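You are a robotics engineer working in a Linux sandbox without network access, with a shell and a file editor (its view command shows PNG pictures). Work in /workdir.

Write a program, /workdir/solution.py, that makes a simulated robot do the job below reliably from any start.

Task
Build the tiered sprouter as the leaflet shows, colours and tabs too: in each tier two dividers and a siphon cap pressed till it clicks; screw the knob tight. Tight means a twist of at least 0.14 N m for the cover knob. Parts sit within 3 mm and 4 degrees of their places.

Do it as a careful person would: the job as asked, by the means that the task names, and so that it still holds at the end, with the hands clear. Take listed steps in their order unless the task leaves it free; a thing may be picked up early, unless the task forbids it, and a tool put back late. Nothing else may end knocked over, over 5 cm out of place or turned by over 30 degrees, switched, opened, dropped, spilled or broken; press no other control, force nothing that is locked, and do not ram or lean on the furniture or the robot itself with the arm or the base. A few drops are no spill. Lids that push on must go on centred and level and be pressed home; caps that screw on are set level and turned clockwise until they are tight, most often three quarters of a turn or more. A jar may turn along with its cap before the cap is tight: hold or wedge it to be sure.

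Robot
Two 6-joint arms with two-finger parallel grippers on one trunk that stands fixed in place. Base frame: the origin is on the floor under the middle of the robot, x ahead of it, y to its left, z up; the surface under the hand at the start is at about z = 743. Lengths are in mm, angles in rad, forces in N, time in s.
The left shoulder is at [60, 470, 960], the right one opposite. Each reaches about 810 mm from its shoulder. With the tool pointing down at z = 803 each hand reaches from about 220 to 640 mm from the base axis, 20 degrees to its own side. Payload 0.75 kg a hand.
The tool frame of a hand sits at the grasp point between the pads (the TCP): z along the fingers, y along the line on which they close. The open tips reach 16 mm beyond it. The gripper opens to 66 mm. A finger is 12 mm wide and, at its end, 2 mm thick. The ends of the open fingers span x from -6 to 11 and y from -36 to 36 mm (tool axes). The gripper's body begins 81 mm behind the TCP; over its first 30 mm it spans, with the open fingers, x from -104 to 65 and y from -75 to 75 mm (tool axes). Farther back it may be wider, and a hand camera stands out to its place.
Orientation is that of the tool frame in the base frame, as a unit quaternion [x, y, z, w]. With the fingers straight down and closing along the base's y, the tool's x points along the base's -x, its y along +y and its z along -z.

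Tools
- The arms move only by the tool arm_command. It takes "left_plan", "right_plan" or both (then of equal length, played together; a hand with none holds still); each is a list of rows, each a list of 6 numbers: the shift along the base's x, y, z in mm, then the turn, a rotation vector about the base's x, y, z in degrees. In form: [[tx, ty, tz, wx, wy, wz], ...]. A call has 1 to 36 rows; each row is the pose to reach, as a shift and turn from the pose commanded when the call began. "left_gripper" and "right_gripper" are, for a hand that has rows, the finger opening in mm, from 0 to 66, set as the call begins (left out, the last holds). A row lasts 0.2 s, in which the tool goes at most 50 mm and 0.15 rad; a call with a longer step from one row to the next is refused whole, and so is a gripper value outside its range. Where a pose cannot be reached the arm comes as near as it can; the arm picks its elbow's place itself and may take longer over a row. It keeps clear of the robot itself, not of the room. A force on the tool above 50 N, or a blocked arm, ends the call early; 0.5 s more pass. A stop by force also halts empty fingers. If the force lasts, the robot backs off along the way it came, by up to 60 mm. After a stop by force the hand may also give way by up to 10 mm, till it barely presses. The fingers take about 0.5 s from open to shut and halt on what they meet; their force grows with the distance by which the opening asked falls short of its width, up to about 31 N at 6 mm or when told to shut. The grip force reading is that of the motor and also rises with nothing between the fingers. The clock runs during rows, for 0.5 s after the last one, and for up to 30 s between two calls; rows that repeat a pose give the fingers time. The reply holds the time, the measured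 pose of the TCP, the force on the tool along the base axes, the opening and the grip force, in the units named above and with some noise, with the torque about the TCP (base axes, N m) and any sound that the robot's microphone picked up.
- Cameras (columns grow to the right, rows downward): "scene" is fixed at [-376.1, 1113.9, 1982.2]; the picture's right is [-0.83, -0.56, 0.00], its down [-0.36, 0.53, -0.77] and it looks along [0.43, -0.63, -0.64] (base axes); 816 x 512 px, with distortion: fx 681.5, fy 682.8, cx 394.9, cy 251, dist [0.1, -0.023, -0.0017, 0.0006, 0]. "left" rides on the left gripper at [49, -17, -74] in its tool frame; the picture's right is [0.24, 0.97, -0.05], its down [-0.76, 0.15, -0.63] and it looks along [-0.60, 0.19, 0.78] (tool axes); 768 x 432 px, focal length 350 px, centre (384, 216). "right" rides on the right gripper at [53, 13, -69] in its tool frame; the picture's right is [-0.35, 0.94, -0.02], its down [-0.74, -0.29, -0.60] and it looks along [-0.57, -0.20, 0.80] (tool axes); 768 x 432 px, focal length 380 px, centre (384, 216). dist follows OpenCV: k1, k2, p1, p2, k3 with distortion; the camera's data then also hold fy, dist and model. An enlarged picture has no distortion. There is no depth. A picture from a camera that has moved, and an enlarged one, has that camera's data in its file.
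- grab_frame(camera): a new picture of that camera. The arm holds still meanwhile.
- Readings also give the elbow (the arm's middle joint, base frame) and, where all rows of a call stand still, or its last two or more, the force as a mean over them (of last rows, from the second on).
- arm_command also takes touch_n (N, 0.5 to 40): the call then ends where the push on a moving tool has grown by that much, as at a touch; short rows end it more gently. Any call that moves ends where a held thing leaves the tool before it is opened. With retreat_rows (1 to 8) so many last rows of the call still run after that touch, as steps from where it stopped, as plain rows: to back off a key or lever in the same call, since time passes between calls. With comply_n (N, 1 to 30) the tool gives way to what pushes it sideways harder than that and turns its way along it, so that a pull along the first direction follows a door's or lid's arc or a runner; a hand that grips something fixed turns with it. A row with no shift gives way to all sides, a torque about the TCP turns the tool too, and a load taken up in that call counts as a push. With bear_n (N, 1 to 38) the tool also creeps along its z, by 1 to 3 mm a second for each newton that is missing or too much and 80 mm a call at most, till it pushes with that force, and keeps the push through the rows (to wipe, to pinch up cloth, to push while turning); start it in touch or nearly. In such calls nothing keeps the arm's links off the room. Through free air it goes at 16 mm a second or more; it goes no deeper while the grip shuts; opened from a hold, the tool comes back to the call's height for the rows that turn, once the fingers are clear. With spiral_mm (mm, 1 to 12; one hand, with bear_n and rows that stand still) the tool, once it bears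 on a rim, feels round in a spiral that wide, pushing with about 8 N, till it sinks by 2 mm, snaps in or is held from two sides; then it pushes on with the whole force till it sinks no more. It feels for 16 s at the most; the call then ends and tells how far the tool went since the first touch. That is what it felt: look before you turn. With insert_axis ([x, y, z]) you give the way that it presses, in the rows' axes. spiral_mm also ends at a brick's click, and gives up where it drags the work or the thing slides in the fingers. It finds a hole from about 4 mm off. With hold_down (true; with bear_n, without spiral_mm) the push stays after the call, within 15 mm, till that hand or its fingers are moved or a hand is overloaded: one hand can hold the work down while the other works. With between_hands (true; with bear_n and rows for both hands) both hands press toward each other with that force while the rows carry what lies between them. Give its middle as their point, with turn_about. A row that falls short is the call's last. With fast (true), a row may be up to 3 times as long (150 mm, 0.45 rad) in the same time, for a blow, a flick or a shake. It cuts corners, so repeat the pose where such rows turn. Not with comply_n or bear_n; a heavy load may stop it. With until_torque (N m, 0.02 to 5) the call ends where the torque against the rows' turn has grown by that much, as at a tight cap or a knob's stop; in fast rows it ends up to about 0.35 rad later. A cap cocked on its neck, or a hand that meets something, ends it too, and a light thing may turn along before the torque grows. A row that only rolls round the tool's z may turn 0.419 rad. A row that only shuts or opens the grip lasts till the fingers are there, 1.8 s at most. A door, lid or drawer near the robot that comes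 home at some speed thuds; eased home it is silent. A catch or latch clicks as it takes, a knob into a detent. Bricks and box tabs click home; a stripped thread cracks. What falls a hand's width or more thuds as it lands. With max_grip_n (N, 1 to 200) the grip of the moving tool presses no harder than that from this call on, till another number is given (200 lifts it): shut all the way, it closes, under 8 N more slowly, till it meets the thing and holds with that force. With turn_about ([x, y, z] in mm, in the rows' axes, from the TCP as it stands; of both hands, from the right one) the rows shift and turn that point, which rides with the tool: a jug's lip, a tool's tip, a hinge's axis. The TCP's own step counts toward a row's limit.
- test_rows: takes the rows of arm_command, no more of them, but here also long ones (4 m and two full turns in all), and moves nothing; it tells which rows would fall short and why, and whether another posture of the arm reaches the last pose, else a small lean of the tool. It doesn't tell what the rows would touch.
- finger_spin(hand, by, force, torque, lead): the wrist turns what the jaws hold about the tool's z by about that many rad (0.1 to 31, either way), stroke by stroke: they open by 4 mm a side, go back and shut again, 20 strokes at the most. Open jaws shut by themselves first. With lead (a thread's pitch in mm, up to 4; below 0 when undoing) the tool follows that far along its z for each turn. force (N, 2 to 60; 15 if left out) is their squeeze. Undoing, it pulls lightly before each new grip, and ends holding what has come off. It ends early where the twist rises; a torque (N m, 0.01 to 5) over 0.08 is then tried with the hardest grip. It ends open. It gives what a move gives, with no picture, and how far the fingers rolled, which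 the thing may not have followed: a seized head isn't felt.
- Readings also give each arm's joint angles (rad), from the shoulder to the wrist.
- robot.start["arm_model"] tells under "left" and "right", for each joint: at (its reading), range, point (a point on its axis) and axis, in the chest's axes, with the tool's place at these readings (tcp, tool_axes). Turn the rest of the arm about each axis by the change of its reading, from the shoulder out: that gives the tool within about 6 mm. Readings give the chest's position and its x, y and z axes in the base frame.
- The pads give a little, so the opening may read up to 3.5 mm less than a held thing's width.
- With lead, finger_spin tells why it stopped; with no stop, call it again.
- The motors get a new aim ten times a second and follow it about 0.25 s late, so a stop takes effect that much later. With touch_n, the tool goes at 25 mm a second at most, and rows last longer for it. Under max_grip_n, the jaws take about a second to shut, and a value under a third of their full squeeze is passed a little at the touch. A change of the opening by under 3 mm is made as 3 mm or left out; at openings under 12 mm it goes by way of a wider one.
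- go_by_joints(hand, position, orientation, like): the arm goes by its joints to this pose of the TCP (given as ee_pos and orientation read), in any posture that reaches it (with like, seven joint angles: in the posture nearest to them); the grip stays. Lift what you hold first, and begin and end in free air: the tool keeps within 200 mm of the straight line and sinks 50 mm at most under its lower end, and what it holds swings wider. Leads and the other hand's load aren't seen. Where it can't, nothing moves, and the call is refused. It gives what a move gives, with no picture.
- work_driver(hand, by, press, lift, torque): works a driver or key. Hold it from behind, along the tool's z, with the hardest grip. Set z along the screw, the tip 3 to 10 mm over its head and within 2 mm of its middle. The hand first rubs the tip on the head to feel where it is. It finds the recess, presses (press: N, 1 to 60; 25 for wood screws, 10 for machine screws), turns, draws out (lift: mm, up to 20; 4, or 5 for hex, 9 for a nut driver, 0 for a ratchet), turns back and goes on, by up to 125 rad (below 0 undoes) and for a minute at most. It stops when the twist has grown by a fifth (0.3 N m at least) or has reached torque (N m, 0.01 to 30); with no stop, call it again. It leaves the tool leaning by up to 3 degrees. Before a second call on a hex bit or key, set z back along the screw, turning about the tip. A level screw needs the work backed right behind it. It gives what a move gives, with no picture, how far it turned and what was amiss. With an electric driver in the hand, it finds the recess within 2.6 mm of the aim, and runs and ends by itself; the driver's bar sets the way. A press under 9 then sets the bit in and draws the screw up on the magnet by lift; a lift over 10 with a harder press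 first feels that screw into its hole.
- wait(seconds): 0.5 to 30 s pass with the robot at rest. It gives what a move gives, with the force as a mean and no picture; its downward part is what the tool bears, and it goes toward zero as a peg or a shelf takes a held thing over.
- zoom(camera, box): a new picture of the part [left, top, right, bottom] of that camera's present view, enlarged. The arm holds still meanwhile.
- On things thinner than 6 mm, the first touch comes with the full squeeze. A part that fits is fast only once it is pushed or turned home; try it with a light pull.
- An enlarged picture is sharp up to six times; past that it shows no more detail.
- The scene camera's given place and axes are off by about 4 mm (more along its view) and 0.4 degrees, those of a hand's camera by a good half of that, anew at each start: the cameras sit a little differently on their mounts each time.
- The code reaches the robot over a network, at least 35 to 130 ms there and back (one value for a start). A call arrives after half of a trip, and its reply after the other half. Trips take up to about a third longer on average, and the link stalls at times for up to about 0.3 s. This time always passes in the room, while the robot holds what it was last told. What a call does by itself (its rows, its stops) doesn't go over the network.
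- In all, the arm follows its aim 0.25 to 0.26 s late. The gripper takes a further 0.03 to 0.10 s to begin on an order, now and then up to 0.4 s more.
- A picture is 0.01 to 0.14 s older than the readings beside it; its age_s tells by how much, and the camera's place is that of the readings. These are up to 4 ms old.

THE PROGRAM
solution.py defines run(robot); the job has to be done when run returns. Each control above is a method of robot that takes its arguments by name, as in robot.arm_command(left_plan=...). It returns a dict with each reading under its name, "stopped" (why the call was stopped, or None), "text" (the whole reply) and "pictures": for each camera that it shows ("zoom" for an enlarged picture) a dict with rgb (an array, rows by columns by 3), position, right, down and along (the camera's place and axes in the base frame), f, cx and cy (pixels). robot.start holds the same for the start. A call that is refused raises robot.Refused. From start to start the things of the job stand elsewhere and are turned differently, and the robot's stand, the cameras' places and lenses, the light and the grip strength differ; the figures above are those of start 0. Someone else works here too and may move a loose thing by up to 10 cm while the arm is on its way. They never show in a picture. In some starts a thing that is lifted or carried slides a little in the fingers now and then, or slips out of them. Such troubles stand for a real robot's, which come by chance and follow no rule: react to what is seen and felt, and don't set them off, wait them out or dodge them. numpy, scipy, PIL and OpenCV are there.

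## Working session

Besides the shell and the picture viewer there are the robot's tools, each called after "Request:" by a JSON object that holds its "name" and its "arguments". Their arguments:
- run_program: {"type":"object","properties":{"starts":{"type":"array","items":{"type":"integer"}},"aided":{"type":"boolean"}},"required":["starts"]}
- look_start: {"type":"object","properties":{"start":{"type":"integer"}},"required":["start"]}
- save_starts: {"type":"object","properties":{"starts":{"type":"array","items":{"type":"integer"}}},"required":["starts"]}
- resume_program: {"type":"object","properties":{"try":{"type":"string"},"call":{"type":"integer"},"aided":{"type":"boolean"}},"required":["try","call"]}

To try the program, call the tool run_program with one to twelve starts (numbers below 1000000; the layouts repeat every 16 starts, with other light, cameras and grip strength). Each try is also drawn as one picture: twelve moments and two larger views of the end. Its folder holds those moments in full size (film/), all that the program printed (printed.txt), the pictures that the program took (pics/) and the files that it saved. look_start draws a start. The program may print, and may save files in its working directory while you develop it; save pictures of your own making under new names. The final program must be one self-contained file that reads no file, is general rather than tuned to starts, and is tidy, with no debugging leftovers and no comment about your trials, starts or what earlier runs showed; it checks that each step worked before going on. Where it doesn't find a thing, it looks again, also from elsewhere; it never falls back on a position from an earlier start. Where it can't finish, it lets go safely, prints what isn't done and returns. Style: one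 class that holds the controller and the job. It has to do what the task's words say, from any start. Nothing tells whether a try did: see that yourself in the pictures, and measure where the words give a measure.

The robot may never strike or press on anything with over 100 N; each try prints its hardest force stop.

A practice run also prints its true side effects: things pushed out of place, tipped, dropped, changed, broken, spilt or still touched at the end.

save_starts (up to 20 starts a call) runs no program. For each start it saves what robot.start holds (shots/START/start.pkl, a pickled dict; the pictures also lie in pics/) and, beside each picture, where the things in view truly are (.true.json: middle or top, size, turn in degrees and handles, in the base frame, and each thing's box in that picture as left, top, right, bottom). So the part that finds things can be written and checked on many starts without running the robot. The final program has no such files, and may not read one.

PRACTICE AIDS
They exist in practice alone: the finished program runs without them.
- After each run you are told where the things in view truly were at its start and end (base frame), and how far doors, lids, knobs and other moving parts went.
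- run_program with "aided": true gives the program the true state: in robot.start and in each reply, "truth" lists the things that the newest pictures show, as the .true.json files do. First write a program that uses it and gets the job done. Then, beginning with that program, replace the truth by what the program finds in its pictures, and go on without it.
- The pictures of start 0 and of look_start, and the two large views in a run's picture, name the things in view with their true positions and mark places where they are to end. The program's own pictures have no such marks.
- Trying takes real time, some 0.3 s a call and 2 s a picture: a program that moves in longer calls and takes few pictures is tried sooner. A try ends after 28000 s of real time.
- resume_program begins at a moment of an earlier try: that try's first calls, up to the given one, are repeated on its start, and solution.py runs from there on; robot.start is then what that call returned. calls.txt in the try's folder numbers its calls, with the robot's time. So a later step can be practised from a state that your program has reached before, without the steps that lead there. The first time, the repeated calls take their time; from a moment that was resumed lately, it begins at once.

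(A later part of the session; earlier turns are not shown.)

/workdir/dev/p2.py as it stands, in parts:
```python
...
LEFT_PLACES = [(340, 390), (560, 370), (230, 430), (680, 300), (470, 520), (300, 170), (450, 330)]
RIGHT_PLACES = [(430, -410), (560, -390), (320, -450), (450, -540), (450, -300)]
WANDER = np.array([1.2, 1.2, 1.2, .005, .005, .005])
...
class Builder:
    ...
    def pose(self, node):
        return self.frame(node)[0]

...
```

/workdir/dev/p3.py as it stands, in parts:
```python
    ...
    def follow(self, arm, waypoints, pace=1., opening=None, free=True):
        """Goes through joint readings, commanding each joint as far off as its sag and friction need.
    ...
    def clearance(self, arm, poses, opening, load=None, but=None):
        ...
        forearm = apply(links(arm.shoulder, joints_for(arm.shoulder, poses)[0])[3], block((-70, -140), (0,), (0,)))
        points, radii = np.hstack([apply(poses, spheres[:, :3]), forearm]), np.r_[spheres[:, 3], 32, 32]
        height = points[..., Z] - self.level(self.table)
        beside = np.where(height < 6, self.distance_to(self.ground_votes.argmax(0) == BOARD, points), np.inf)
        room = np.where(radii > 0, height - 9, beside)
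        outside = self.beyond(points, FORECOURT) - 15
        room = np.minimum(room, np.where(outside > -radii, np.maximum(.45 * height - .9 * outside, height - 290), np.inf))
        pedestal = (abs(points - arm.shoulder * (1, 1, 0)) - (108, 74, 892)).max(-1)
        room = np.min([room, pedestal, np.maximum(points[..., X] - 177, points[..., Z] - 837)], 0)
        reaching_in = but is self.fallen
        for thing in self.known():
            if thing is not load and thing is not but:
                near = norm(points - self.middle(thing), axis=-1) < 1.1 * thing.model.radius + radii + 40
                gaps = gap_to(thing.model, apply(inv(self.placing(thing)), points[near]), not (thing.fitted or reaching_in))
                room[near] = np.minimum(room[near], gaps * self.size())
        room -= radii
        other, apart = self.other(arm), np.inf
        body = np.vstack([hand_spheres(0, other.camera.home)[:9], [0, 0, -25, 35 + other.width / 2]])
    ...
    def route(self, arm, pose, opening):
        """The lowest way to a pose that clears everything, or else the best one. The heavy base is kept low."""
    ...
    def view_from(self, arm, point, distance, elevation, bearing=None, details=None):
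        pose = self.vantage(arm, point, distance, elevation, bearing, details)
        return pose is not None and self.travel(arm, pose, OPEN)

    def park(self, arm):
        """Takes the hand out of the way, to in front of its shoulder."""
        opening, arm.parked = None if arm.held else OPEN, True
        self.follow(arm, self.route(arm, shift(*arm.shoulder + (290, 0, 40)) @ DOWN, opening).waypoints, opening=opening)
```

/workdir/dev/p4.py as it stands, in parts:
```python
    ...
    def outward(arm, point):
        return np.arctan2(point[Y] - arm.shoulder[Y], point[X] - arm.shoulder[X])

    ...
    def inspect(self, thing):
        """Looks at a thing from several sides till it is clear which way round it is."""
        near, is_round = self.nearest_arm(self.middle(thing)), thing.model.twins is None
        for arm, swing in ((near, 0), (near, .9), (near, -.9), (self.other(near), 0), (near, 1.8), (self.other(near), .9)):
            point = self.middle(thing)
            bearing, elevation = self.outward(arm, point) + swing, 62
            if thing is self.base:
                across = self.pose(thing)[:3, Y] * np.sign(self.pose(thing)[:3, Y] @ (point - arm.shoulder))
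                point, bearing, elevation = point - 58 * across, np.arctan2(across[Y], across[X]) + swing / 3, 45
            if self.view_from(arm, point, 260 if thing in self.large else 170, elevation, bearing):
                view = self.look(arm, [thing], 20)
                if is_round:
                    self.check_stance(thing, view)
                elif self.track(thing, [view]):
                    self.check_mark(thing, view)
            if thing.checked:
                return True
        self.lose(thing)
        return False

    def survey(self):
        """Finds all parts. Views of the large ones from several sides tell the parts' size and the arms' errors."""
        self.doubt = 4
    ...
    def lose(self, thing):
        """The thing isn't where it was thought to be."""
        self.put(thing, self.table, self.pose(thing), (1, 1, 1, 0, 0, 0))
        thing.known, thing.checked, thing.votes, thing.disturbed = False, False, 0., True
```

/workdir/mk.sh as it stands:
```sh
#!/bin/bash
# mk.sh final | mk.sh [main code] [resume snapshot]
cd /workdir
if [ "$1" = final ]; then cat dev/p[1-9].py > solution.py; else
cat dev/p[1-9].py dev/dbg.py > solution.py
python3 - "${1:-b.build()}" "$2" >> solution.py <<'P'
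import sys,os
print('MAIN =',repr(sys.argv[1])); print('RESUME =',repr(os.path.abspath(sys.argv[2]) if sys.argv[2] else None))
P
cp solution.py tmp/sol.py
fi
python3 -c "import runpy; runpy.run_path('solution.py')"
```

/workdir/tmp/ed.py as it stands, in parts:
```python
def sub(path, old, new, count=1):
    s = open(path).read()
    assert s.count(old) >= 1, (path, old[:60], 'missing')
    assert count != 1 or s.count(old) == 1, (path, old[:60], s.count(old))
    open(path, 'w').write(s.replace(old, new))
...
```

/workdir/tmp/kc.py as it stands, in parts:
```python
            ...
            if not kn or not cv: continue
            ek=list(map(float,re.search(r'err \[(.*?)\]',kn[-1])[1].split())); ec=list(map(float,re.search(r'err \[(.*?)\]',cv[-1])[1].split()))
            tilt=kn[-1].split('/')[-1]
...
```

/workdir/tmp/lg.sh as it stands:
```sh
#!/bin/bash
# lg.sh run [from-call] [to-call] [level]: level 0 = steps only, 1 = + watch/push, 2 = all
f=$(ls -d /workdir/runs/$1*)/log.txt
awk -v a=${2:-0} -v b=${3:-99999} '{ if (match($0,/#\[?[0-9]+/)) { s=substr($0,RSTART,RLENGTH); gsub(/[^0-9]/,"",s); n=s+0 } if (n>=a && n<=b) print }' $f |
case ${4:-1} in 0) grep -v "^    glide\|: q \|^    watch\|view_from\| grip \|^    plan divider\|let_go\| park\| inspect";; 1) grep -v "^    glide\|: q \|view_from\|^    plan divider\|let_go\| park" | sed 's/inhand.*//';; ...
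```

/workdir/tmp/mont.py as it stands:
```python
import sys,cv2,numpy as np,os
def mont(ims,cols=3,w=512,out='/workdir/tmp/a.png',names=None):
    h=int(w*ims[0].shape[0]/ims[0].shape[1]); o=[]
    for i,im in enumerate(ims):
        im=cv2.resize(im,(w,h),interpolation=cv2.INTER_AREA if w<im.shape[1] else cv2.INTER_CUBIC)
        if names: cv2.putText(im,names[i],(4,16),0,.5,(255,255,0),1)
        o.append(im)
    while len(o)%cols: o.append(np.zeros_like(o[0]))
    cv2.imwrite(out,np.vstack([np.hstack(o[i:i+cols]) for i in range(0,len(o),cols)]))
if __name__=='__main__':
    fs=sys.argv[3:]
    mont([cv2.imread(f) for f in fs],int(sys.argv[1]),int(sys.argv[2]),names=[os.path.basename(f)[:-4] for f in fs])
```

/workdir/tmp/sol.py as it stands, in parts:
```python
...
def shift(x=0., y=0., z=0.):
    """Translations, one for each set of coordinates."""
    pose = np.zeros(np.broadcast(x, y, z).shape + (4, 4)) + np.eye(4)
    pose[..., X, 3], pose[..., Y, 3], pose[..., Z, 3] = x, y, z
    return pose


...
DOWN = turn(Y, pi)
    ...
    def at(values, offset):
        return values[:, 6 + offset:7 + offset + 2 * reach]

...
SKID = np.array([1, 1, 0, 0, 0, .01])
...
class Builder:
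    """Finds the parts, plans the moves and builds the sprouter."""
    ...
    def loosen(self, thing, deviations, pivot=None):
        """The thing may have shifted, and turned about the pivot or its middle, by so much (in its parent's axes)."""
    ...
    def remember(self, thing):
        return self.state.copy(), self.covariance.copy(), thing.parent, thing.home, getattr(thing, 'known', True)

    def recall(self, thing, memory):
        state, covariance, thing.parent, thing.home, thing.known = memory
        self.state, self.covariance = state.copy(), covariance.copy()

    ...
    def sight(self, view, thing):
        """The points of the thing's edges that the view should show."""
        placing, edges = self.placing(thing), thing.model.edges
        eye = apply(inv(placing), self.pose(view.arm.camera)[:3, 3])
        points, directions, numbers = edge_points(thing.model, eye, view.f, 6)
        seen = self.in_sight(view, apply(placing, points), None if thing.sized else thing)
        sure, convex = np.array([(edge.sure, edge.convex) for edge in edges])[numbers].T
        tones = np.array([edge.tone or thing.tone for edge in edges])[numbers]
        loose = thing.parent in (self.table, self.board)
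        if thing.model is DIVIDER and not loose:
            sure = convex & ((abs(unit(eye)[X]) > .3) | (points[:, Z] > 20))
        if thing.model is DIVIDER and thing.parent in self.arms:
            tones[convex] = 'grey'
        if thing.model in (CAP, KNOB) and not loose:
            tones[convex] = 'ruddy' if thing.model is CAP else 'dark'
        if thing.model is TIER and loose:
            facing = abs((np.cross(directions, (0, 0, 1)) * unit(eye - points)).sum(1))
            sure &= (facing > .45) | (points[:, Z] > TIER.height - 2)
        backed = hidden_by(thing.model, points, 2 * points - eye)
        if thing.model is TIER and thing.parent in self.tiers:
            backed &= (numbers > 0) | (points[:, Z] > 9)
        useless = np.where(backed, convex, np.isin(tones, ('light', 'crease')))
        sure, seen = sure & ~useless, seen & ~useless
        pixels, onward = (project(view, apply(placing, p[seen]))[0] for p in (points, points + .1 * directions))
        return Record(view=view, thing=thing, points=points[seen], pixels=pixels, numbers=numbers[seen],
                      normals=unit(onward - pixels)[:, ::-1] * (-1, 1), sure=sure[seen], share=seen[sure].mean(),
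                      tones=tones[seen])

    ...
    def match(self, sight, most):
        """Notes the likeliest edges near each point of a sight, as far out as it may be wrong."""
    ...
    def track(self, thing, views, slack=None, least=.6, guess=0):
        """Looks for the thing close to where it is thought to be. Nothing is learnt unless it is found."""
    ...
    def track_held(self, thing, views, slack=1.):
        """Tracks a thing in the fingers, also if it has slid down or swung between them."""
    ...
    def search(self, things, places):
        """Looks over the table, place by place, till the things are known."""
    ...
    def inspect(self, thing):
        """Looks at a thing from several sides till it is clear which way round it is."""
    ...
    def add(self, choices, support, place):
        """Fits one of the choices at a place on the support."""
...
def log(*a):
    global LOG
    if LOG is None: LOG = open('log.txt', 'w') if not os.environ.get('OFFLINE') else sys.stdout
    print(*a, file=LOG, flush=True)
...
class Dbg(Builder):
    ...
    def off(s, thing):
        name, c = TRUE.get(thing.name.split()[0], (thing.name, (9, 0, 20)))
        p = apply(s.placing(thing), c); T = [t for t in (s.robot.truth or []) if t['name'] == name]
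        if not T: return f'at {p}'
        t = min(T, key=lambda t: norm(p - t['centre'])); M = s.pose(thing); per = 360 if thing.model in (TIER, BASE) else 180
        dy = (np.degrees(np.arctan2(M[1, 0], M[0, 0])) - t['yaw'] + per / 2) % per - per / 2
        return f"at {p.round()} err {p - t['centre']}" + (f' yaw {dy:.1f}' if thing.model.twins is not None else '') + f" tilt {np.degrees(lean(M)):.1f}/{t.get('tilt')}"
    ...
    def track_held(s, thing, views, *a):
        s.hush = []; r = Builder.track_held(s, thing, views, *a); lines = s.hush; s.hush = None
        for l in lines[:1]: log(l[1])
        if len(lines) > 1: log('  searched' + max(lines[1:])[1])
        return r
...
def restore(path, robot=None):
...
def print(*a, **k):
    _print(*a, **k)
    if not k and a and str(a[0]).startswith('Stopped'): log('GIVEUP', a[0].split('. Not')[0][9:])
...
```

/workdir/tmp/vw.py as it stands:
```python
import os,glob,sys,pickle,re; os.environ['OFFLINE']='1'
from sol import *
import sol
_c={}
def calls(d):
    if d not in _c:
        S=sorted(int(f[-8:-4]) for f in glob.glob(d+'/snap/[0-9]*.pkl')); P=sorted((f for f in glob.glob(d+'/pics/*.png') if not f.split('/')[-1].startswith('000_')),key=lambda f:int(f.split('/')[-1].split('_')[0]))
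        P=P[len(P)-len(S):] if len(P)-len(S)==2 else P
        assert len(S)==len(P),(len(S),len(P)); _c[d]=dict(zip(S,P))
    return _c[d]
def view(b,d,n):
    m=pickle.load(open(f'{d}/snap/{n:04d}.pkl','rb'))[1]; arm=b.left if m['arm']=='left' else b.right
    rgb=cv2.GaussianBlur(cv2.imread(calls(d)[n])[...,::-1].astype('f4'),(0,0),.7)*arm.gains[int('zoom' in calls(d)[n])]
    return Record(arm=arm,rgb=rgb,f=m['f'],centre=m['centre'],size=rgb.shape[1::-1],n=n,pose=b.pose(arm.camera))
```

View /workdir/tmp/a.png

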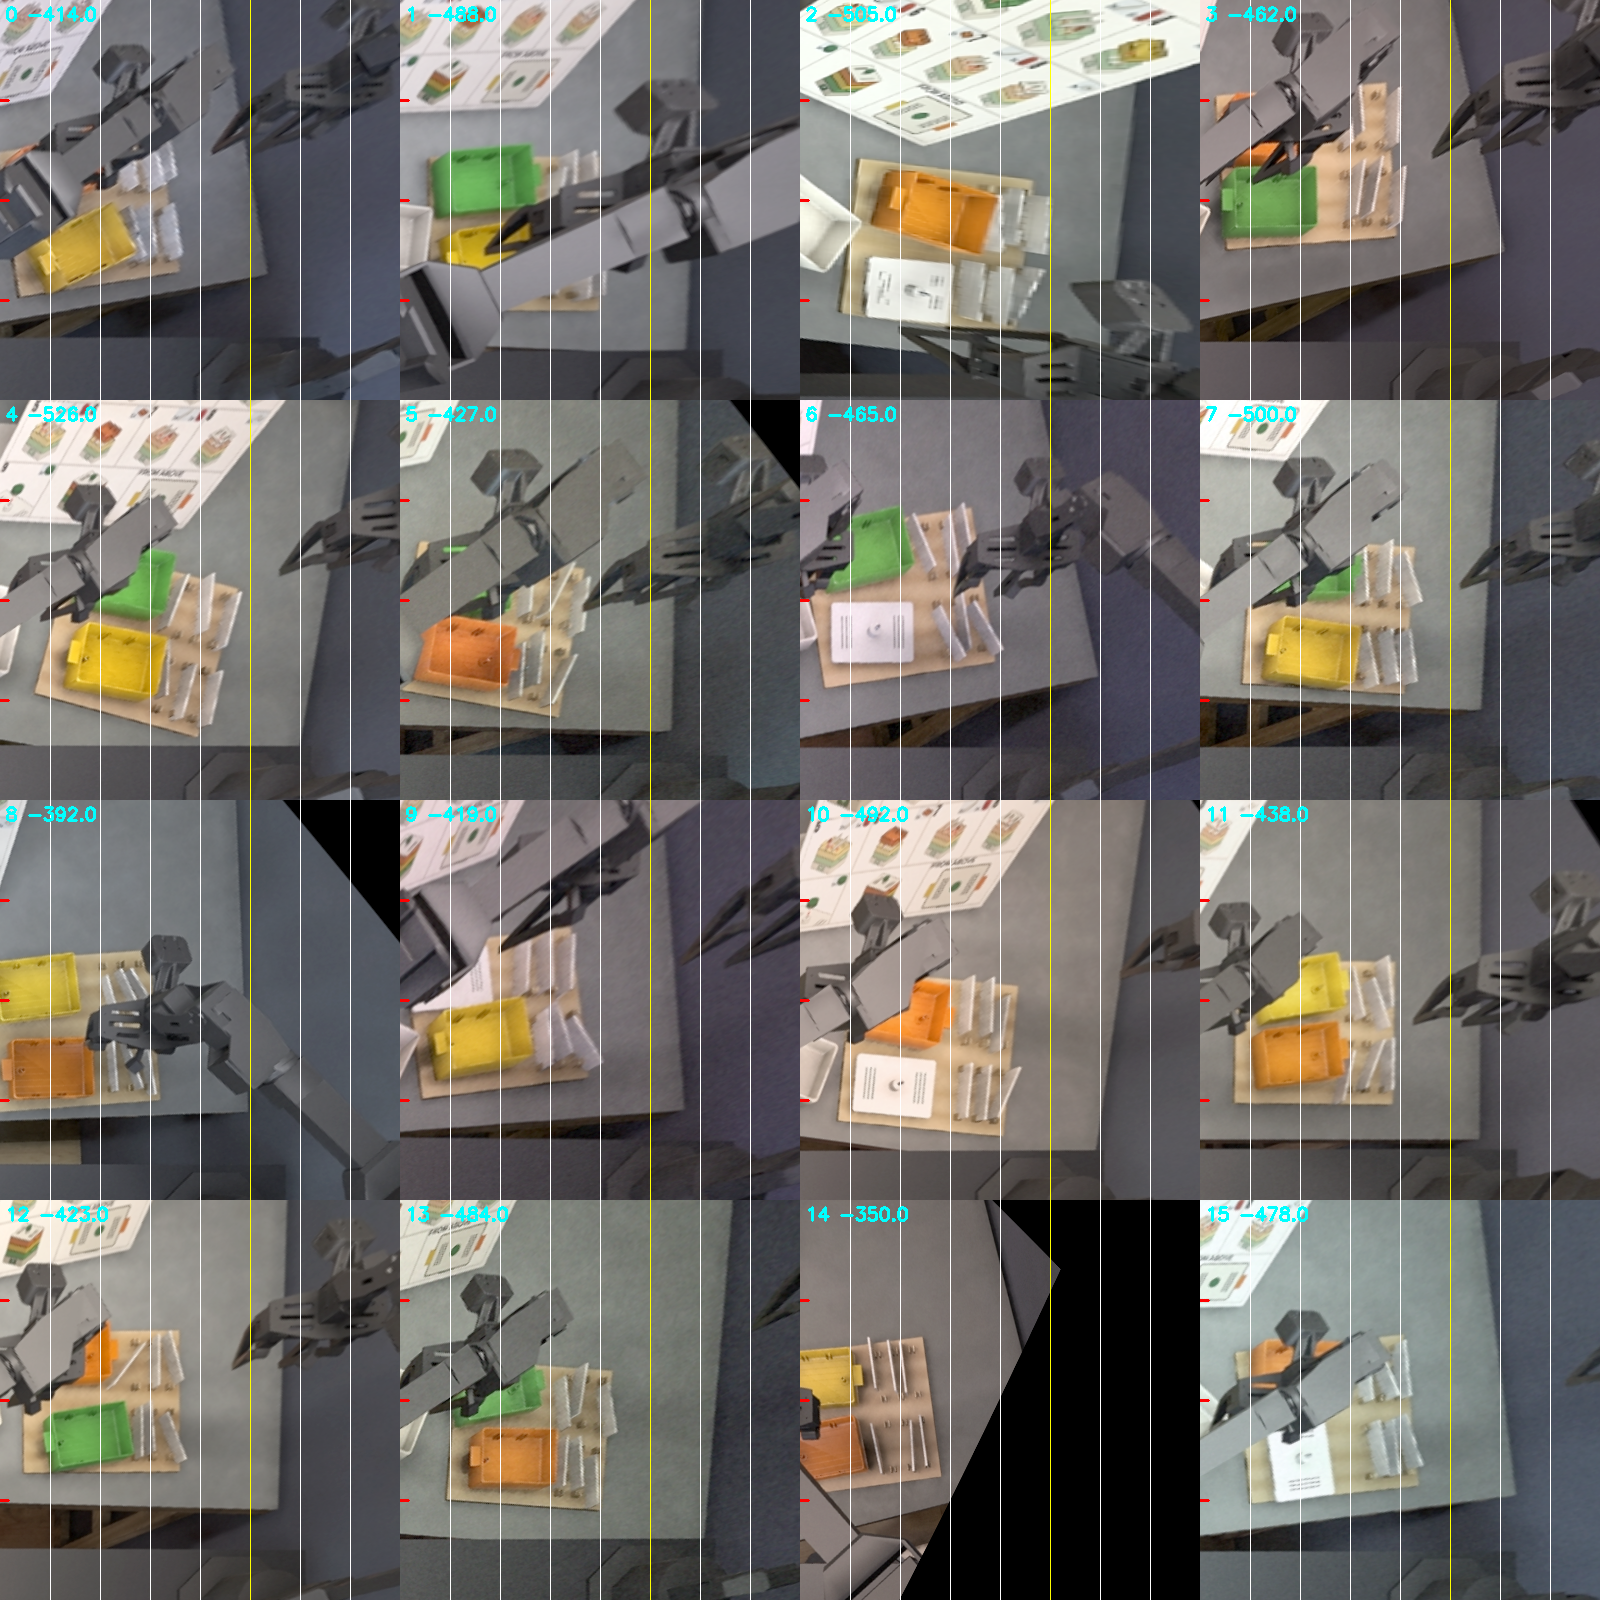

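```bash
cd /workdir; cat > tmp/e.py <<'E'
from ed import *
sub('dev/p3.py','''        room = np.min([room, pedestal, np.maximum(points[..., X] - 177, points[..., Z] - 837)], 0)
''','''        platform = np.maximum(points[..., X] - 177, points[..., Z] - 837)
        side_wall = points[..., Y] - min(self.area[:, Y].min() - 145, self.right.shoulder[Y] - 90)
        room = np.min([room, pedestal, platform, side_wall], 0)
''')
sub('dev/p3.py','''        self.follow(arm, self.route(arm, shift(*arm.shoulder + (290, 0, 40)) @ DOWN, opening).waypoints, opening=opening)
''','''        pose = shift(*arm.shoulder * (1, .94, 1) + (290, 0, 40)) @ DOWN
        self.follow(arm, self.route(arm, pose, opening).waypoints, opening=opening)
''')
sub('dev/p2.py','(320, -450), (450, -540), (450, -300)]','(450, -300), (320, -450), (450, -520)]')
sub('dev/p4.py','''            bearing, elevation = self.outward(arm, point) + swing, 62
            if thing is self.base:
                across = self.pose(thing)[:3, Y] * np.sign(self.pose(thing)[:3, Y] @ (point - arm.shoulder))
                point, bearing, elevation = point - 58 * across, np.arctan2(across[Y], across[X]) + swing / 3, 45
            if self.view_from(arm, point, 260 if thing in self.large else 170, elevation, bearing):
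''','''            distance, elevation, bearing = 170 if is_round else 330, 62, self.outward(arm, point) + swing
            if thing is self.base:
                across = self.pose(thing)[:3, Y] * np.sign(self.pose(thing)[:3, Y] @ (point - arm.shoulder))
                point = point - 58 * across
                distance, elevation, bearing = 260, 45, np.arctan2(across[Y], across[X]) + swing / 3
            if self.view_from(arm, point, distance, elevation, bearing):
''')
sub('dev/p4.py','''            if thing.checked:
                return True
        self.lose(thing)
        return False
''','''            if thing.checked:
                return True
        thing.checked = thing.votes > .7
        if not thing.checked:
            self.lose(thing)
        return thing.checked
''')
E
PYTHONPATH=tmp python3 tmp/e.py; W=170 tmp/lg.sh 049_start87 248 330 1 | cut -c1-170
```

```text
#248 t=381 add ['yellow tier'] green tier [0.0, 0.0, 34.0]
#248 t=381 inspect yellow tier
    mark yellow tier 0.72 0.28 flip DISSENT
    mark yellow tier 0.28 1.02  
    mark yellow tier 1.02 1.77  
    plan yellow tier: right cost 1.9 tilts 0 0 w 2.4 goal [390. -47. 813.] lean 0 yaw -90 cpu 0.0
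#261 t=406 pick .
    #268 grip (0,) w 2.2 N 25.7 F [1.1 1.  3.2]
#269 t=425 seat . 0
    watch True off [ 4.1  4.3 28.2] [ 0.8 -0.1  2.2] 
#274 t=436 thread . 6 1.6
#274 t=436 line_up . 12 [0.0, 0.0, 0.0] False
    watch True off [-0.2  1.1 11.5] [-0.5  0.2  0. ] 
    #280 stir 3: moved [ 0.3  0.7 -0.9] h 4.3 -> 3.4 off [1.6 0.9] F [-4.9  0.3  2. ]
    #281 stir 5: moved [-0.6  0.9 -0.9] h 3.4 -> 2.6 off [1.  1.8] F [-1.7 -0.1  2.1]
    watch True off [1.9 2.1 3.3] [-1.1 -0.  -0.4] 
    #283 past 6 False: h 2.6 top 4.3 -> 4.3 off [1.  1.8] -> [0.6 2.8]
#283 t=448 line_up . 12 [0.0, 0.0, 0.0] True
    watch True off [-0.6 -1.6 11. ] [-0.4  0.7  0.9] 
    #293 stir 3: moved [-1.1  0.3 -0.7] h 5.4 -> 4.3 off [-0.3 -0.3] F [-8.1 -0.9  1.7]
    #294 stir 5: moved [ 1.6  1.6 -1.6] h 4.3 -> 2.9 off [1.8 1.4] F [-2.7 -0.6  2.1]
    watch True off [3.7 1.  3.5] [-0.4 -0.5  1.4] 
    #296 past 6 False: h 2.9 top 3.1 -> 4.4 off [1.8 1.4] -> [2.7 2.7]
#296 t=465 line_up . 12 [0.0, 2.0, 0.0] True
    watch True off [-1.8 -6.  12.3] [-0.4  0.9 -0.2] 
    watch True off [ 0.5  1.  11.3] [ 0.5 -0.3  0.2] 
    #309 stir 3: moved [ 0.3 -0.6 -1.3] h 4.6 -> 3.4 off [ 1.7 -1.7] F [-6.1 -0.3  1.8]
    watch True off [ 0.3 -3.   4.6] [ 0.3 -0.7  0.4] 
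    #311 past 6 False: h 3.4 top 4.4 -> 5.7 off [ 1.7 -1.7] -> [ 1.8 -2.5]
    #312 stir 5: moved [-0.5 -0.2 -0.5] h 4.5 -> 4.1 off [ 1.2 -2.7] F [-3.3  0.1  1.2]
    #312 past 6 False: h 4.1 top 5.0 -> 5.0 off [ 1.2 -2.7] -> [ 1.2 -2.7]
#312 t=484 line_up . 12 [0.0, -2.0, 0.0] True
    watch True off [-1.   2.8 10.1] [0.5 1.4 0.5] 
    watch True off [-1.3  4.   9. ] [-0.   0.3  1.8] 
    watch True off [ 0.5  1.3 12.8] [-0.4 -0.3  0. ] 
    #330 stir 3: moved [-1.3 -0.  -0.7] h 4.4 -> 3.6 off [-1.2  0.8] F [-5.6  0.4  1.2]
```

```bash
cd /workdir; sed -i 's/thing.checked = thing.votes > .7$/thing.checked = thing.votes > .9/' dev/p4.py; W=170 tmp/lg.sh 049_start87 269 460 2 | grep -v glide | cut -c1-150 | grep -E "tier:|past|seat|watch" | awk 'NR<=22 || NR>60' | head -70; python3 tmp/mont.py 2 900 runs/049_start87/ov/0282.jpg runs/049_start87/ov/0283.jpg runs/049_start87/ov/0295.jpg runs/049_start87/ov/0296.jpg
```

```text
#269 t=425 seat . 0
  #[270] l green tier: q 0.98 sc 0.93 sh 0.55 su 3 at [391. -39. 799.] err [-0.5 -4.1 -0.9] yaw -1.0 tilt 0.2/0
  #[273, 274] lr yellow tier: q 0.69 sc 0.59 sh 0.76 su 5 at [391. -56. 861.] err [ 0.3 -4.6 -0.4] yaw -0.0 tilt 0.8/1
  #[273, 274] lr green tier: q 0.89 sc 0.57 sh 0.18 su 70 at [392. -41. 799.] err [ 1.5 -5.7 -1. ] yaw -1.1 tilt 0.1/0
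  #[273, 274] lr green tier: q 0.58 sc 0.31 sh 0.18 su 11 at [395. -41. 799.] err [ 3.9 -6.2 -0.8] yaw -3.3 tilt 0.1/0
    watch True off [ 4.1  4.3 28.2] [ 0.8 -0.1  2.2] inhand [-1.2 -0.5  1.6 -0.   0.1 -0.3]
  #[276, 277] lr yellow tier: q 0.85 sc 0.67 sh 0.70 su 2 at [395. -60. 844.] err [ 0.8 -4.4  0.1] yaw -0.6 tilt 0.4/0
  #[276, 277] lr green tier: q 0.59 sc 0.27 sh 0.13 su 29 at [396. -42. 799.] err [ 5.  -7.  -0.9] yaw -3.6 tilt 0.1/0
    watch True off [-0.2  1.1 11.5] [-0.5  0.2  0. ] inhand [-1.1 -0.6  1.9  0.1  0.3 -0.4]
  #[282, 283] lr yellow tier: q 0.74 sc 0.55 sh 0.47 su 29 at [395. -58. 837.] err [ 0.2 -4.3 -2.2] yaw -0.5 tilt 0.9/4
  #[282, 283] lr green tier: q 0.49 sc 0.80 sh 0.11 su 12 at [398. -42. 799.] err [ 7.3 -8.3 -0.9] yaw -3.1 tilt 0.2/0
    watch True off [1.9 2.1 3.3] [-1.1 -0.  -0.4] inhand [-1.4 -0.7  2.1  0.4 -0.7 -0.1]
    #283 past 6 False: h 2.6 top 4.3 -> 4.3 off [1.  1.8] -> [0.6 2.8]
  #[285, 286] lr yellow tier: q 0.87 sc 0.65 sh 0.71 su 9 at [397. -60. 845.] err [ 0.1 -4.7  0.5] yaw -0.8 tilt 0.8/1
  #[285, 286] lr green tier: q 0.75 sc 0.23 sh 0.14 su 13 at [396. -41. 799.] err [ 5.3 -7.2 -0.8] yaw -3.8 tilt 0.2/0
    watch True off [-0.6 -1.6 11. ] [-0.4  0.7  0.9] inhand [-1.1 -0.8  2.   0.5  0.3 -0.4]
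  #[295, 296] lr yellow tier: q 0.75 sc 0.51 sh 0.49 su 7 at [396. -57. 837.] err [ 0.7 -4.2 -1.9] yaw -0.3 tilt 0.5/2
  #[295, 296] lr green tier: q 0.46 sc 0.71 sh 0.11 su 33 at [398. -42. 799.] err [ 8.1 -8.6 -0.7] yaw -2.3 tilt 0.2/0
  #[295, 296] lr green tier: q 0.48 sc 0.54 sh 0.10 su 3 at [398. -43. 799.] err [ 7.7 -9.7 -0.8] yaw -3.7 tilt 0.2/0
    watch True off [3.7 1.  3.5] [-0.4 -0.5  1.4] inhand [-1.2 -0.8  2.2  0.7 -0.4 -0.4]
    #296 past 6 False: h 2.9 top 3.1 -> 4.4 off [1.8 1.4] -> [2.7 2.7]
  #[299, 300] lr yellow tier: q 0.86 sc 0.63 sh 0.71 su 7 at [400. -60. 846.] err [ 0.7 -4.6 -0.8] yaw -0.7 tilt 0.8/1
  #[354, 355] lr green tier: q 0.48 sc 0.25 sh 0.13 su 37 at [395. -38. 800.] err [ 5.3 -7.7 -0.4] yaw -2.3 tilt 0.2/0
  #[354, 355] lr green tier: q 0.82 sc 0.41 sh 0.13 su 14 at [391. -35. 800.] err [ 0.8 -4.9 -0.5] yaw 0.3 tilt 0.2/0
    watch True off [-0.2 -0.7  3.6] [-3.4  1.2 -0.1] inhand [ 1.   0.8  4.1 -2.5  0.4 -0.1]
  #355 seat FAILED
    plan yellow tier: right cost 2.1 tilts 3 0 w 2.4 goal [391. -44. 814.] lean 0 yaw -91 cpu 0.0
  #[358] l green tier: q 0.72 sc 0.51 sh 0.12 su 1 at [390. -35. 800.] err [ 0.4 -4.7 -0.5] yaw 0.3 tilt 0.2/0
  #[360] r yellow tier: q 0.82 sc 0.84 sh 0.30 su 28 at [392. -54. 837.] err [-1.8 -3.2 -1.5] yaw 0.1 tilt 3.4/4
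  #[362] r yellow tier: q 0.81 sc 0.77 sh 0.22 su 1 at [393. -54. 838.] err [-1.2 -3.  -1.5] yaw 0.1 tilt 3.4/4
#367 t=549 seat . 1
  #[370] l green tier: q 0.99 sc 0.94 sh 0.55 su 2 at [391. -34. 799.] err [ 1.1 -5.2 -0.6] yaw -0.5 tilt 0.2/0
  #[372, 373] lr yellow tier: q 0.70 sc 0.55 sh 0.76 su 10 at [390. -52. 853.] err [ 0.4 -4.1 -0.1] yaw -0.9 tilt 1.7/1
  #[372, 373] lr green tier: q 0.60 sc 0.52 sh 0.15 su 6 at [391. -34. 799.] err [ 0.6 -5.1 -0.5] yaw -0.5 tilt 0.2/0
    watch True off [ 0.  -0.2 18.6] [ 0.9 -1.1  0.6] inhand [-0.   0.6  6.7 -1.2 -1.1 -0. ]
  #[375, 376] lr yellow tier: q 0.68 sc 0.54 sh 0.71 su 2 at [390. -52. 847.] err [ 0.5 -4.9 -1.1] yaw -0.6 tilt 0.6/1
  #[375, 376] lr green tier: q 0.54 sc 0.50 sh 0.15 su 2 at [391. -34. 799.] err [ 0.6 -5.2 -0.6] yaw -0.5 tilt 0.2/0
    watch True off [ 0.5 -0.6 13.1] [-0.5 -0.6 -0.1] inhand [ 0.   0.6  6.7 -1.1 -1.2 -0.1]
  #[380, 381] lr yellow tier: q 0.77 sc 0.66 sh 0.67 su 7 at [390. -53. 837.] err [ 1.3 -5.9 -0.5] yaw -0.7 tilt 1.4/1
  #[380, 381] lr green tier: q 0.62 sc 0.86 sh 0.11 su 16 at [393. -36. 799.] err [ 2.6 -7.1 -0.5] yaw -0.4 tilt 0.2/0
    watch True off [0.9 2.2 2.5] [ 0.6  1.2 -0.3] inhand [ 0.7  0.7  7.1 -1.3 -0.5  0. ]
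    #381 past 6 False: h 2.3 top 3.5 -> 4.7 off [-0.3  0.3] -> [-0.3  2.4]
  #[383, 384] lr yellow tier: q 0.70 sc 0.48 sh 0.18 su 6 at [391. -52. 834.] err [ 1.6 -4.8 -0.5] yaw -0.8 tilt 1.4/1
  #[383, 384] lr green tier: q 0.84 sc 0.88 sh 0.10 su 5 at [393. -35. 800.] err [ 3.  -6.2 -0.5] yaw -1.2 tilt 0.2/0
    watch True off [1.3 2.4 0.5] [0.8 1.  0.4] inhand [ 0.5  0.7  6.8 -1.4 -0.8  0.3]
    #384 past 6 True: h 0.3 top 2.4 -> 2.5 off [0.6 2.7] -> [-0.1  2.7]
  #[390, 391] lr yellow tier: q 0.81 sc 0.69 sh 0.58 su 4 at [392. -53. 833.] err [ 1.  -4.6 -1.1] yaw -0.7 tilt 0.3/0
  #[390, 391] lr green tier: q 0.71 sc 0.81 sh 0.12 su 5 at [393. -35. 800.] err [ 1.8 -5.9 -0.4] yaw -0.7 tilt 0.2/0
    watch True off [ 0.2  0.  -1.3] [-0.4  0.2  0.3] inhand [-0.2 -0.3 -1.9 -0.1 -0.2  0.3]
#402 t=593 seat . 0
  #[403] l yellow tier: q 0.94 sc 0.59 sh 0.68 su 1 at [392. -53. 834.] err [ 0.8 -4.7 -0.3] yaw -0.6 tilt 0.2/0
  #[405, 406] lr yellow tier: q 0.94 sc 0.80 sh 0.57 su 1 at [391. -53. 834.] err [ 0.5 -4.8 -0.4] yaw -0.7 tilt 0.2/0
    watch True off [-1.7  1.1 52.5] [-1.2  0.3  0.8] inhand [ 0.7  0.1  1.1 -0.1  1.7 -0.2]
  #[409, 410] lr yellow tier: q 0.92 sc 0.81 sh 0.54 su 1 at [391. -53. 834.] err [ 0.5 -4.9 -0.4] yaw -0.7 tilt 0.2/0
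    watch True off [-2.4  0.8 43.2] [0.2 0.8 0.2] inhand [ 0.6  0.2  0.9 -0.2  1.8 -0.2]
  #[415, 416] lr yellow tier: q 0.90 sc 0.83 sh 0.53 su 4 at [390. -53. 834.] err [ 0.3 -5.1 -0.4] yaw -0.5 tilt 0.2/0
    watch True off [ 0.8 -0.7 22. ] [-0.7 -1.   0.1] inhand [ 0.6  0.3  0.8 -0.3  1.8 -0.3]
    #416 past 32 True: h 21.7 top 22.5 -> 22.5 off [-2.2  0.9] -> [-1.   0.2]
  #[418, 419] lr yellow tier: q 0.84 sc 0.80 sh 0.53 su 1 at [390. -53. 834.] err [ 0.2 -5.  -0.4] yaw -0.4 tilt 0.2/0
    watch True off [-0.2 -0.  20.9] [-0.1 -0.  -0. ] inhand [ 0.6  0.3  0.9 -0.4  1.8 -0.3]
  #[424, 425] lr yellow tier: q 0.82 sc 0.83 sh 0.48 su 4 at [389. -52. 834.] err [ 0.1 -5.  -0.4] yaw -0.5 tilt 0.2/0
    watch True off [ 0.7 -0.7 12.1] [-0.3 -0.5  0.2] inhand [ 0.6  0.3  0.9 -0.3  1.7 -0.4]
    #425 past 18 True: h 11.9 top 12.3 -> 12.3 off [-0.8  1.6] -> [-1.   0.2]
  #[431, 432] lr yellow tier: q 0.92 sc 0.82 sh 0.56 su 2 at [389. -51. 834.] err [ 0.  -5.4 -0.4] yaw -0.8 tilt 0.2/0
    watch True off [-0.4  0.7 -0.4] [ 0.1 -1.1 -0.2] inhand [ 0.3  0.2 -0.2  0.2 -1.  -0.1]
#444 t=646 seat . 0
  #[445] l yellow tier: q 0.93 sc 0.67 sh 0.68 su 1 at [389. -52. 834.] err [-0.1 -5.5 -0.4] yaw -0.7 tilt 0.2/0
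  #[447, 448] lr yellow tier: q 0.88 sc 0.78 sh 0.61 su 2 at [389. -52. 834.] err [-0.1 -5.7 -0.4] yaw -0.7 tilt 0.2/0
    watch True off [-0.7 -2.4 55.3] [-0.3 -0.7  0. ] inhand [ 0.8 -0.1 -0.9  0.4  0.3  0.1]
  #[450, 451] lr yellow tier: q 0.77 sc 0.79 sh 0.59 su 2 at [389. -52. 834.] err [-0.1 -5.7 -0.4] yaw -0.7 tilt 0.2/0
```

View /workdir/tmp/a.png

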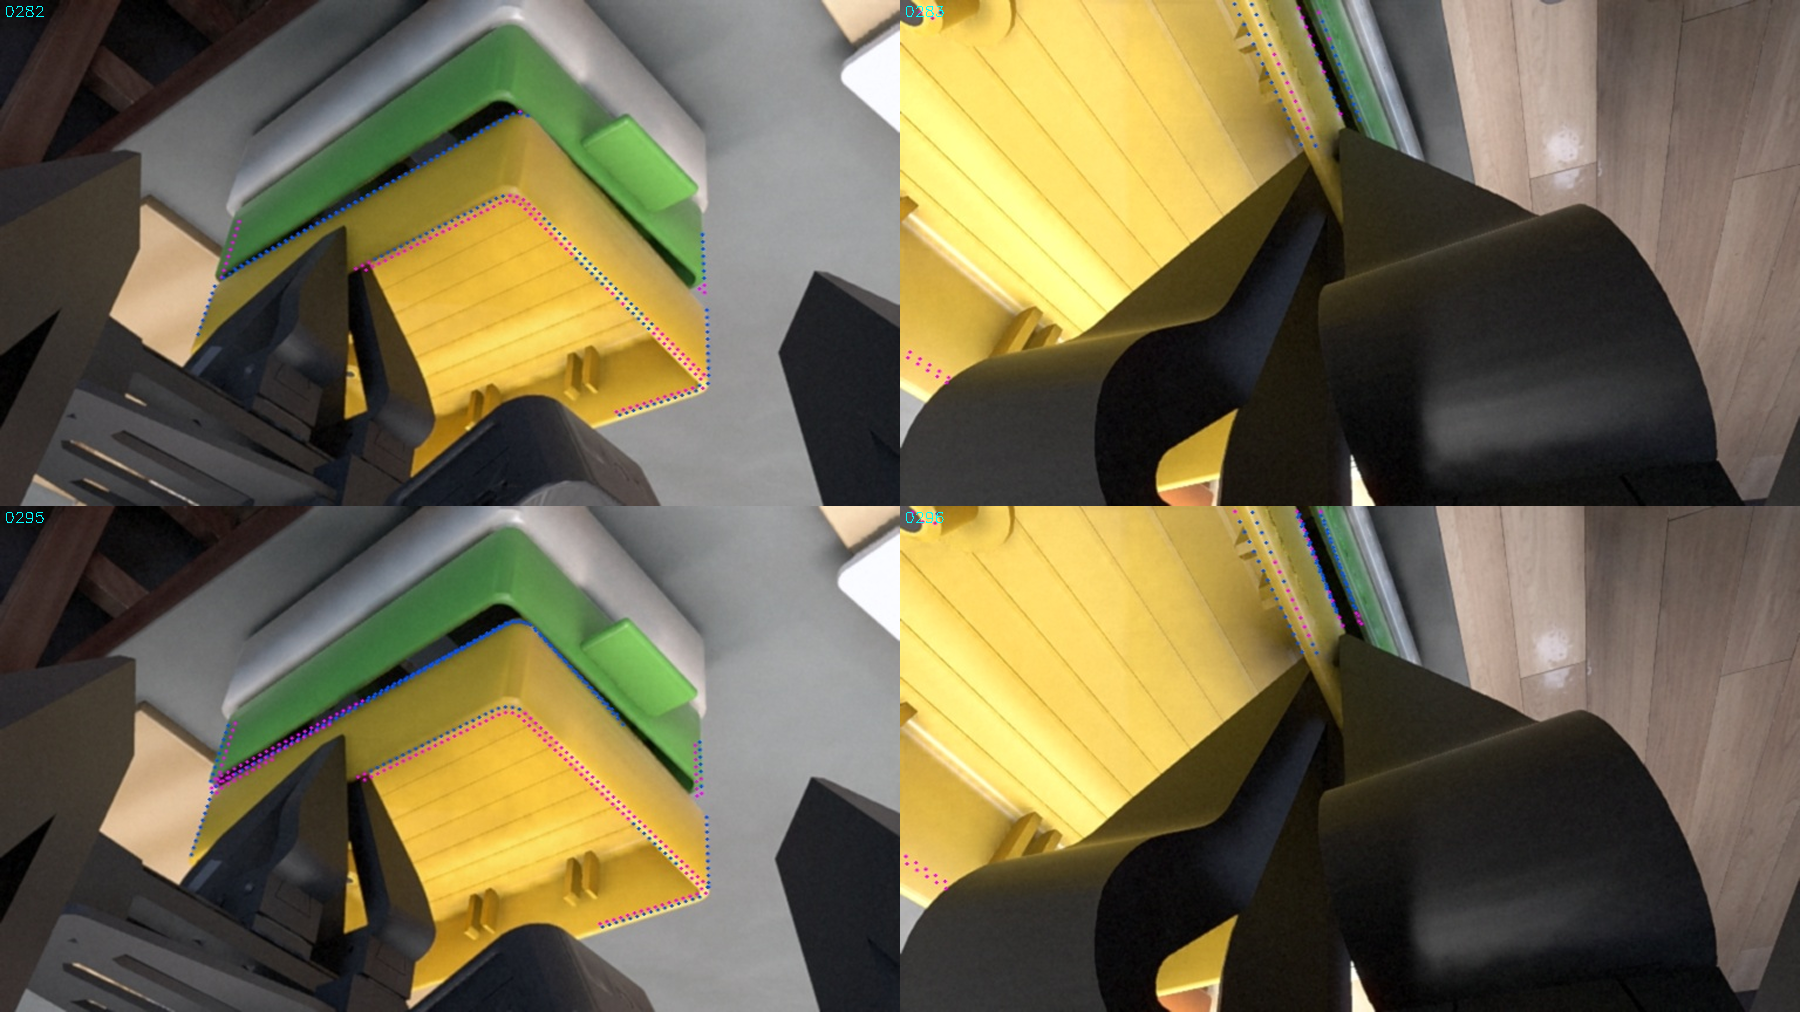

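```bash
cd /workdir; cat tmp/t10.py; ./mk.sh
```

```text
from vw import *
sol.log=lambda *a:0
R=[]
for d in sorted(glob.glob('../runs/04[78]_*')):
    C=calls(d)
    for l in open(d+'/log.txt'):
        g=re.match(r'    #(\d+) past (\d+) (\w+)',l)
        if not g: continue
        n=int(g[1]); gate=int(g[2])
        if n not in C or n-1 not in C: continue
        b,m=restore(f'{d}/snap/{n:04d}.pkl'); arm=b.left if b.left.held else b.right
        if not arm.held or arm.held not in b.large: continue
        mv=arm.move; t=mv.thing; V=[view(b,d,n-1),view(b,d,n)]; mem=b.remember(t); out=[]; top0=b.misfit(mv).top-gate
        for sl in (1,4):
            b.recall(t,mem); b.loosen(t,sl*SLIDE,apply(b.pose(arm),TIP)); r=Builder.fit(b,t,V)
            if mv.support is not b.base: b.loosen(b.base,.8*SKID); b.track(mv.support,V,least=.4)
            out+=[r.quality,r.score,r.surprise,b.misfit(mv).top-gate,np.degrees(b.misfit(mv).lean)]
        tt=float(b.off(t).split('/')[-1])
        R.append([t in b.large,tt]+out)
        if (out[3]<-1.8)!=(out[8]<-1.8) or abs(out[4]-out[9])>1.5: print(d[-2:],n,t.name[:8],gate,g[3][0],'top0 %.1f'%top0,'true',tt,'| q %.2f sc %.2f su %2.0f top %4.1f lean %.1f '*2%tuple(out))
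R=np.array(R); print(len(R))
for k in (0,1):
    S=R[R[:,0]==k]; print((S[:,6]-S[:,1]).std(),(S[:,11]-S[:,1]).std())
```

```bash
cd /workdir/tmp; cat > t11.py <<'E'
from vw import *
import inspect,textwrap
sol.log=lambda *a:0
src=textwrap.dedent(inspect.getsource(Builder.sight)); old=Builder.sight
ns={}; exec(src.replace("thing.parent in self.tiers:","thing.parent in self.large:"),sol.__dict__,ns); new=ns['sight']
def err(b,t):
    s=b.off(t); e=list(map(float,re.search(r'err \[(.*?)\]',s)[1].split())); return np.array([*e[:2],float(re.search(r'yaw (\S+)',s)[1])])
R=[];rng=np.random.default_rng(0)
for d in sorted(glob.glob('../runs/04[89]_*'))[int(sys.argv[1])::2]:
    C=calls(d)
    seen=set()
    for l in open(d+'/log.txt'):
        g=re.match(r'  #\[(\d+), (\d+)\] \w\w (yellow|orange|cover)',l)
        if not g or g[2] in seen: continue
        seen.add(g[2]); n=int(g[2])
        b,m=restore(f'{d}/snap/{n:04d}.pkl'); arm=b.left if b.left.held else b.right
        if not arm.held or arm.held not in b.large: continue
        mv=arm.move; t=mv.thing; V=[view(b,d,n-1),view(b,d,n)]; out=[]
        if not b.track_held(t,V): continue
        mem=b.remember(t); a=rng.random()*7
        for pert in (0,3):
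          for var in 'ABC':
            b.recall(t,mem); Builder.sight=old if var=='A' else new
            b.state[b.base.at[:2]]+=pert*np.array([np.cos(a),np.sin(a)])
            for sl,least in ((.8,.4),(3,.4)) if var!='C' else ((.8,.6),(3,.6),(.8,.4)):
                keep=b.covariance.copy(); b.loosen(b.base,sl*SKID)
                if b.track(mv.support,V,least=least): break
                if var=='C': b.covariance=keep
            e=err(b,t)-err(b,mv.support); out+=[norm(e[:2])]
        Builder.sight=old
        R.append([b.large.index(t)]+out)
        if max(out[:3])>2.6: print(d[-2:],n,t.name[:6],np.round(out,1))
R=np.array(R)
for k in (1,2,3):
    S=R[R[:,0]==k][:,1:]; print(k,len(S),np.sqrt((S**2).mean(0)).round(2).tolist(),(S>2.3).sum(0))
E
(timeout 560 python3 t11.py 0 > o0.txt 2>&1 &) ; timeout 560 python3 t11.py 1 > o1.txt 2>&1; sleep 8; cat o0.txt o1.txt
```

```text
65 305 yellow [0.4 2.9 2.9 3.4 3.3 3.4]
1 28 [1.12, 1.2, 1.2, 1.35, 1.6, 1.62] [1 2 2 3 6 6]
2 29 [1.06, 1.06, 1.06, 1.07, 1.07, 1.06] [0 0 0 0 0 0]
3 27 [1.1, 1.1, 1.1, 1.07, 1.07, 1.07] [0 0 0 0 0 0]
87 274 yellow [4.6 0.4 0.4 0.4 3.4 3.4]
87 277 yellow [5.9 3.6 3.6 6.2 3.1 3.1]
87 283 yellow [8.1 1.3 1.3 8.3 1.3 1.3]
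87 286 yellow [5.8 5.6 1.  5.5 1.3 1.3]
87 296 yellow [8.7 0.8 0.8 8.7 0.9 0.9]
87 300 yellow [4.6 4.6 1.7 3.1 1.7 1.7]
87 304 yellow [6.2 6.2 6.2 6.2 5.2 0.9]
87 311 yellow [6.1 6.1 2.  6.5 6.4 2.1]
87 316 yellow [6.3 6.1 0.7 7.  0.6 0.7]
87 320 yellow [8.2 7.5 7.5 8.5 8.3 1.9]
87 323 yellow [7.4 7.4 0.7 7.5 0.7 0.7]
87 333 yellow [8.4 0.7 0.7 8.5 0.7 0.7]
87 336 yellow [ 5.3  4.9  1.1  8.9  0.9 11.6]
87 339 yellow [3.8 3.7 3.7 4.  3.9 3.9]
87 342 yellow [3.9 3.8 3.8 3.9 3.9 3.9]
87 347 yellow [5.5 1.4 1.4 6.1 1.4 1.4]
87 373 yellow [4.  3.9 3.9 5.9 4.  3.6]
1 54 [3.61, 2.7, 1.89, 3.98, 2.28, 2.34] [19 12  6 22 11 11]
2 36 [1.0, 1.0, 0.99, 1.0, 1.0, 1.0] [0 0 0 0 0 0]
3 36 [0.99, 0.99, 0.99, 1.3, 1.3, 1.11] [0 0 0 3 3 1]
```

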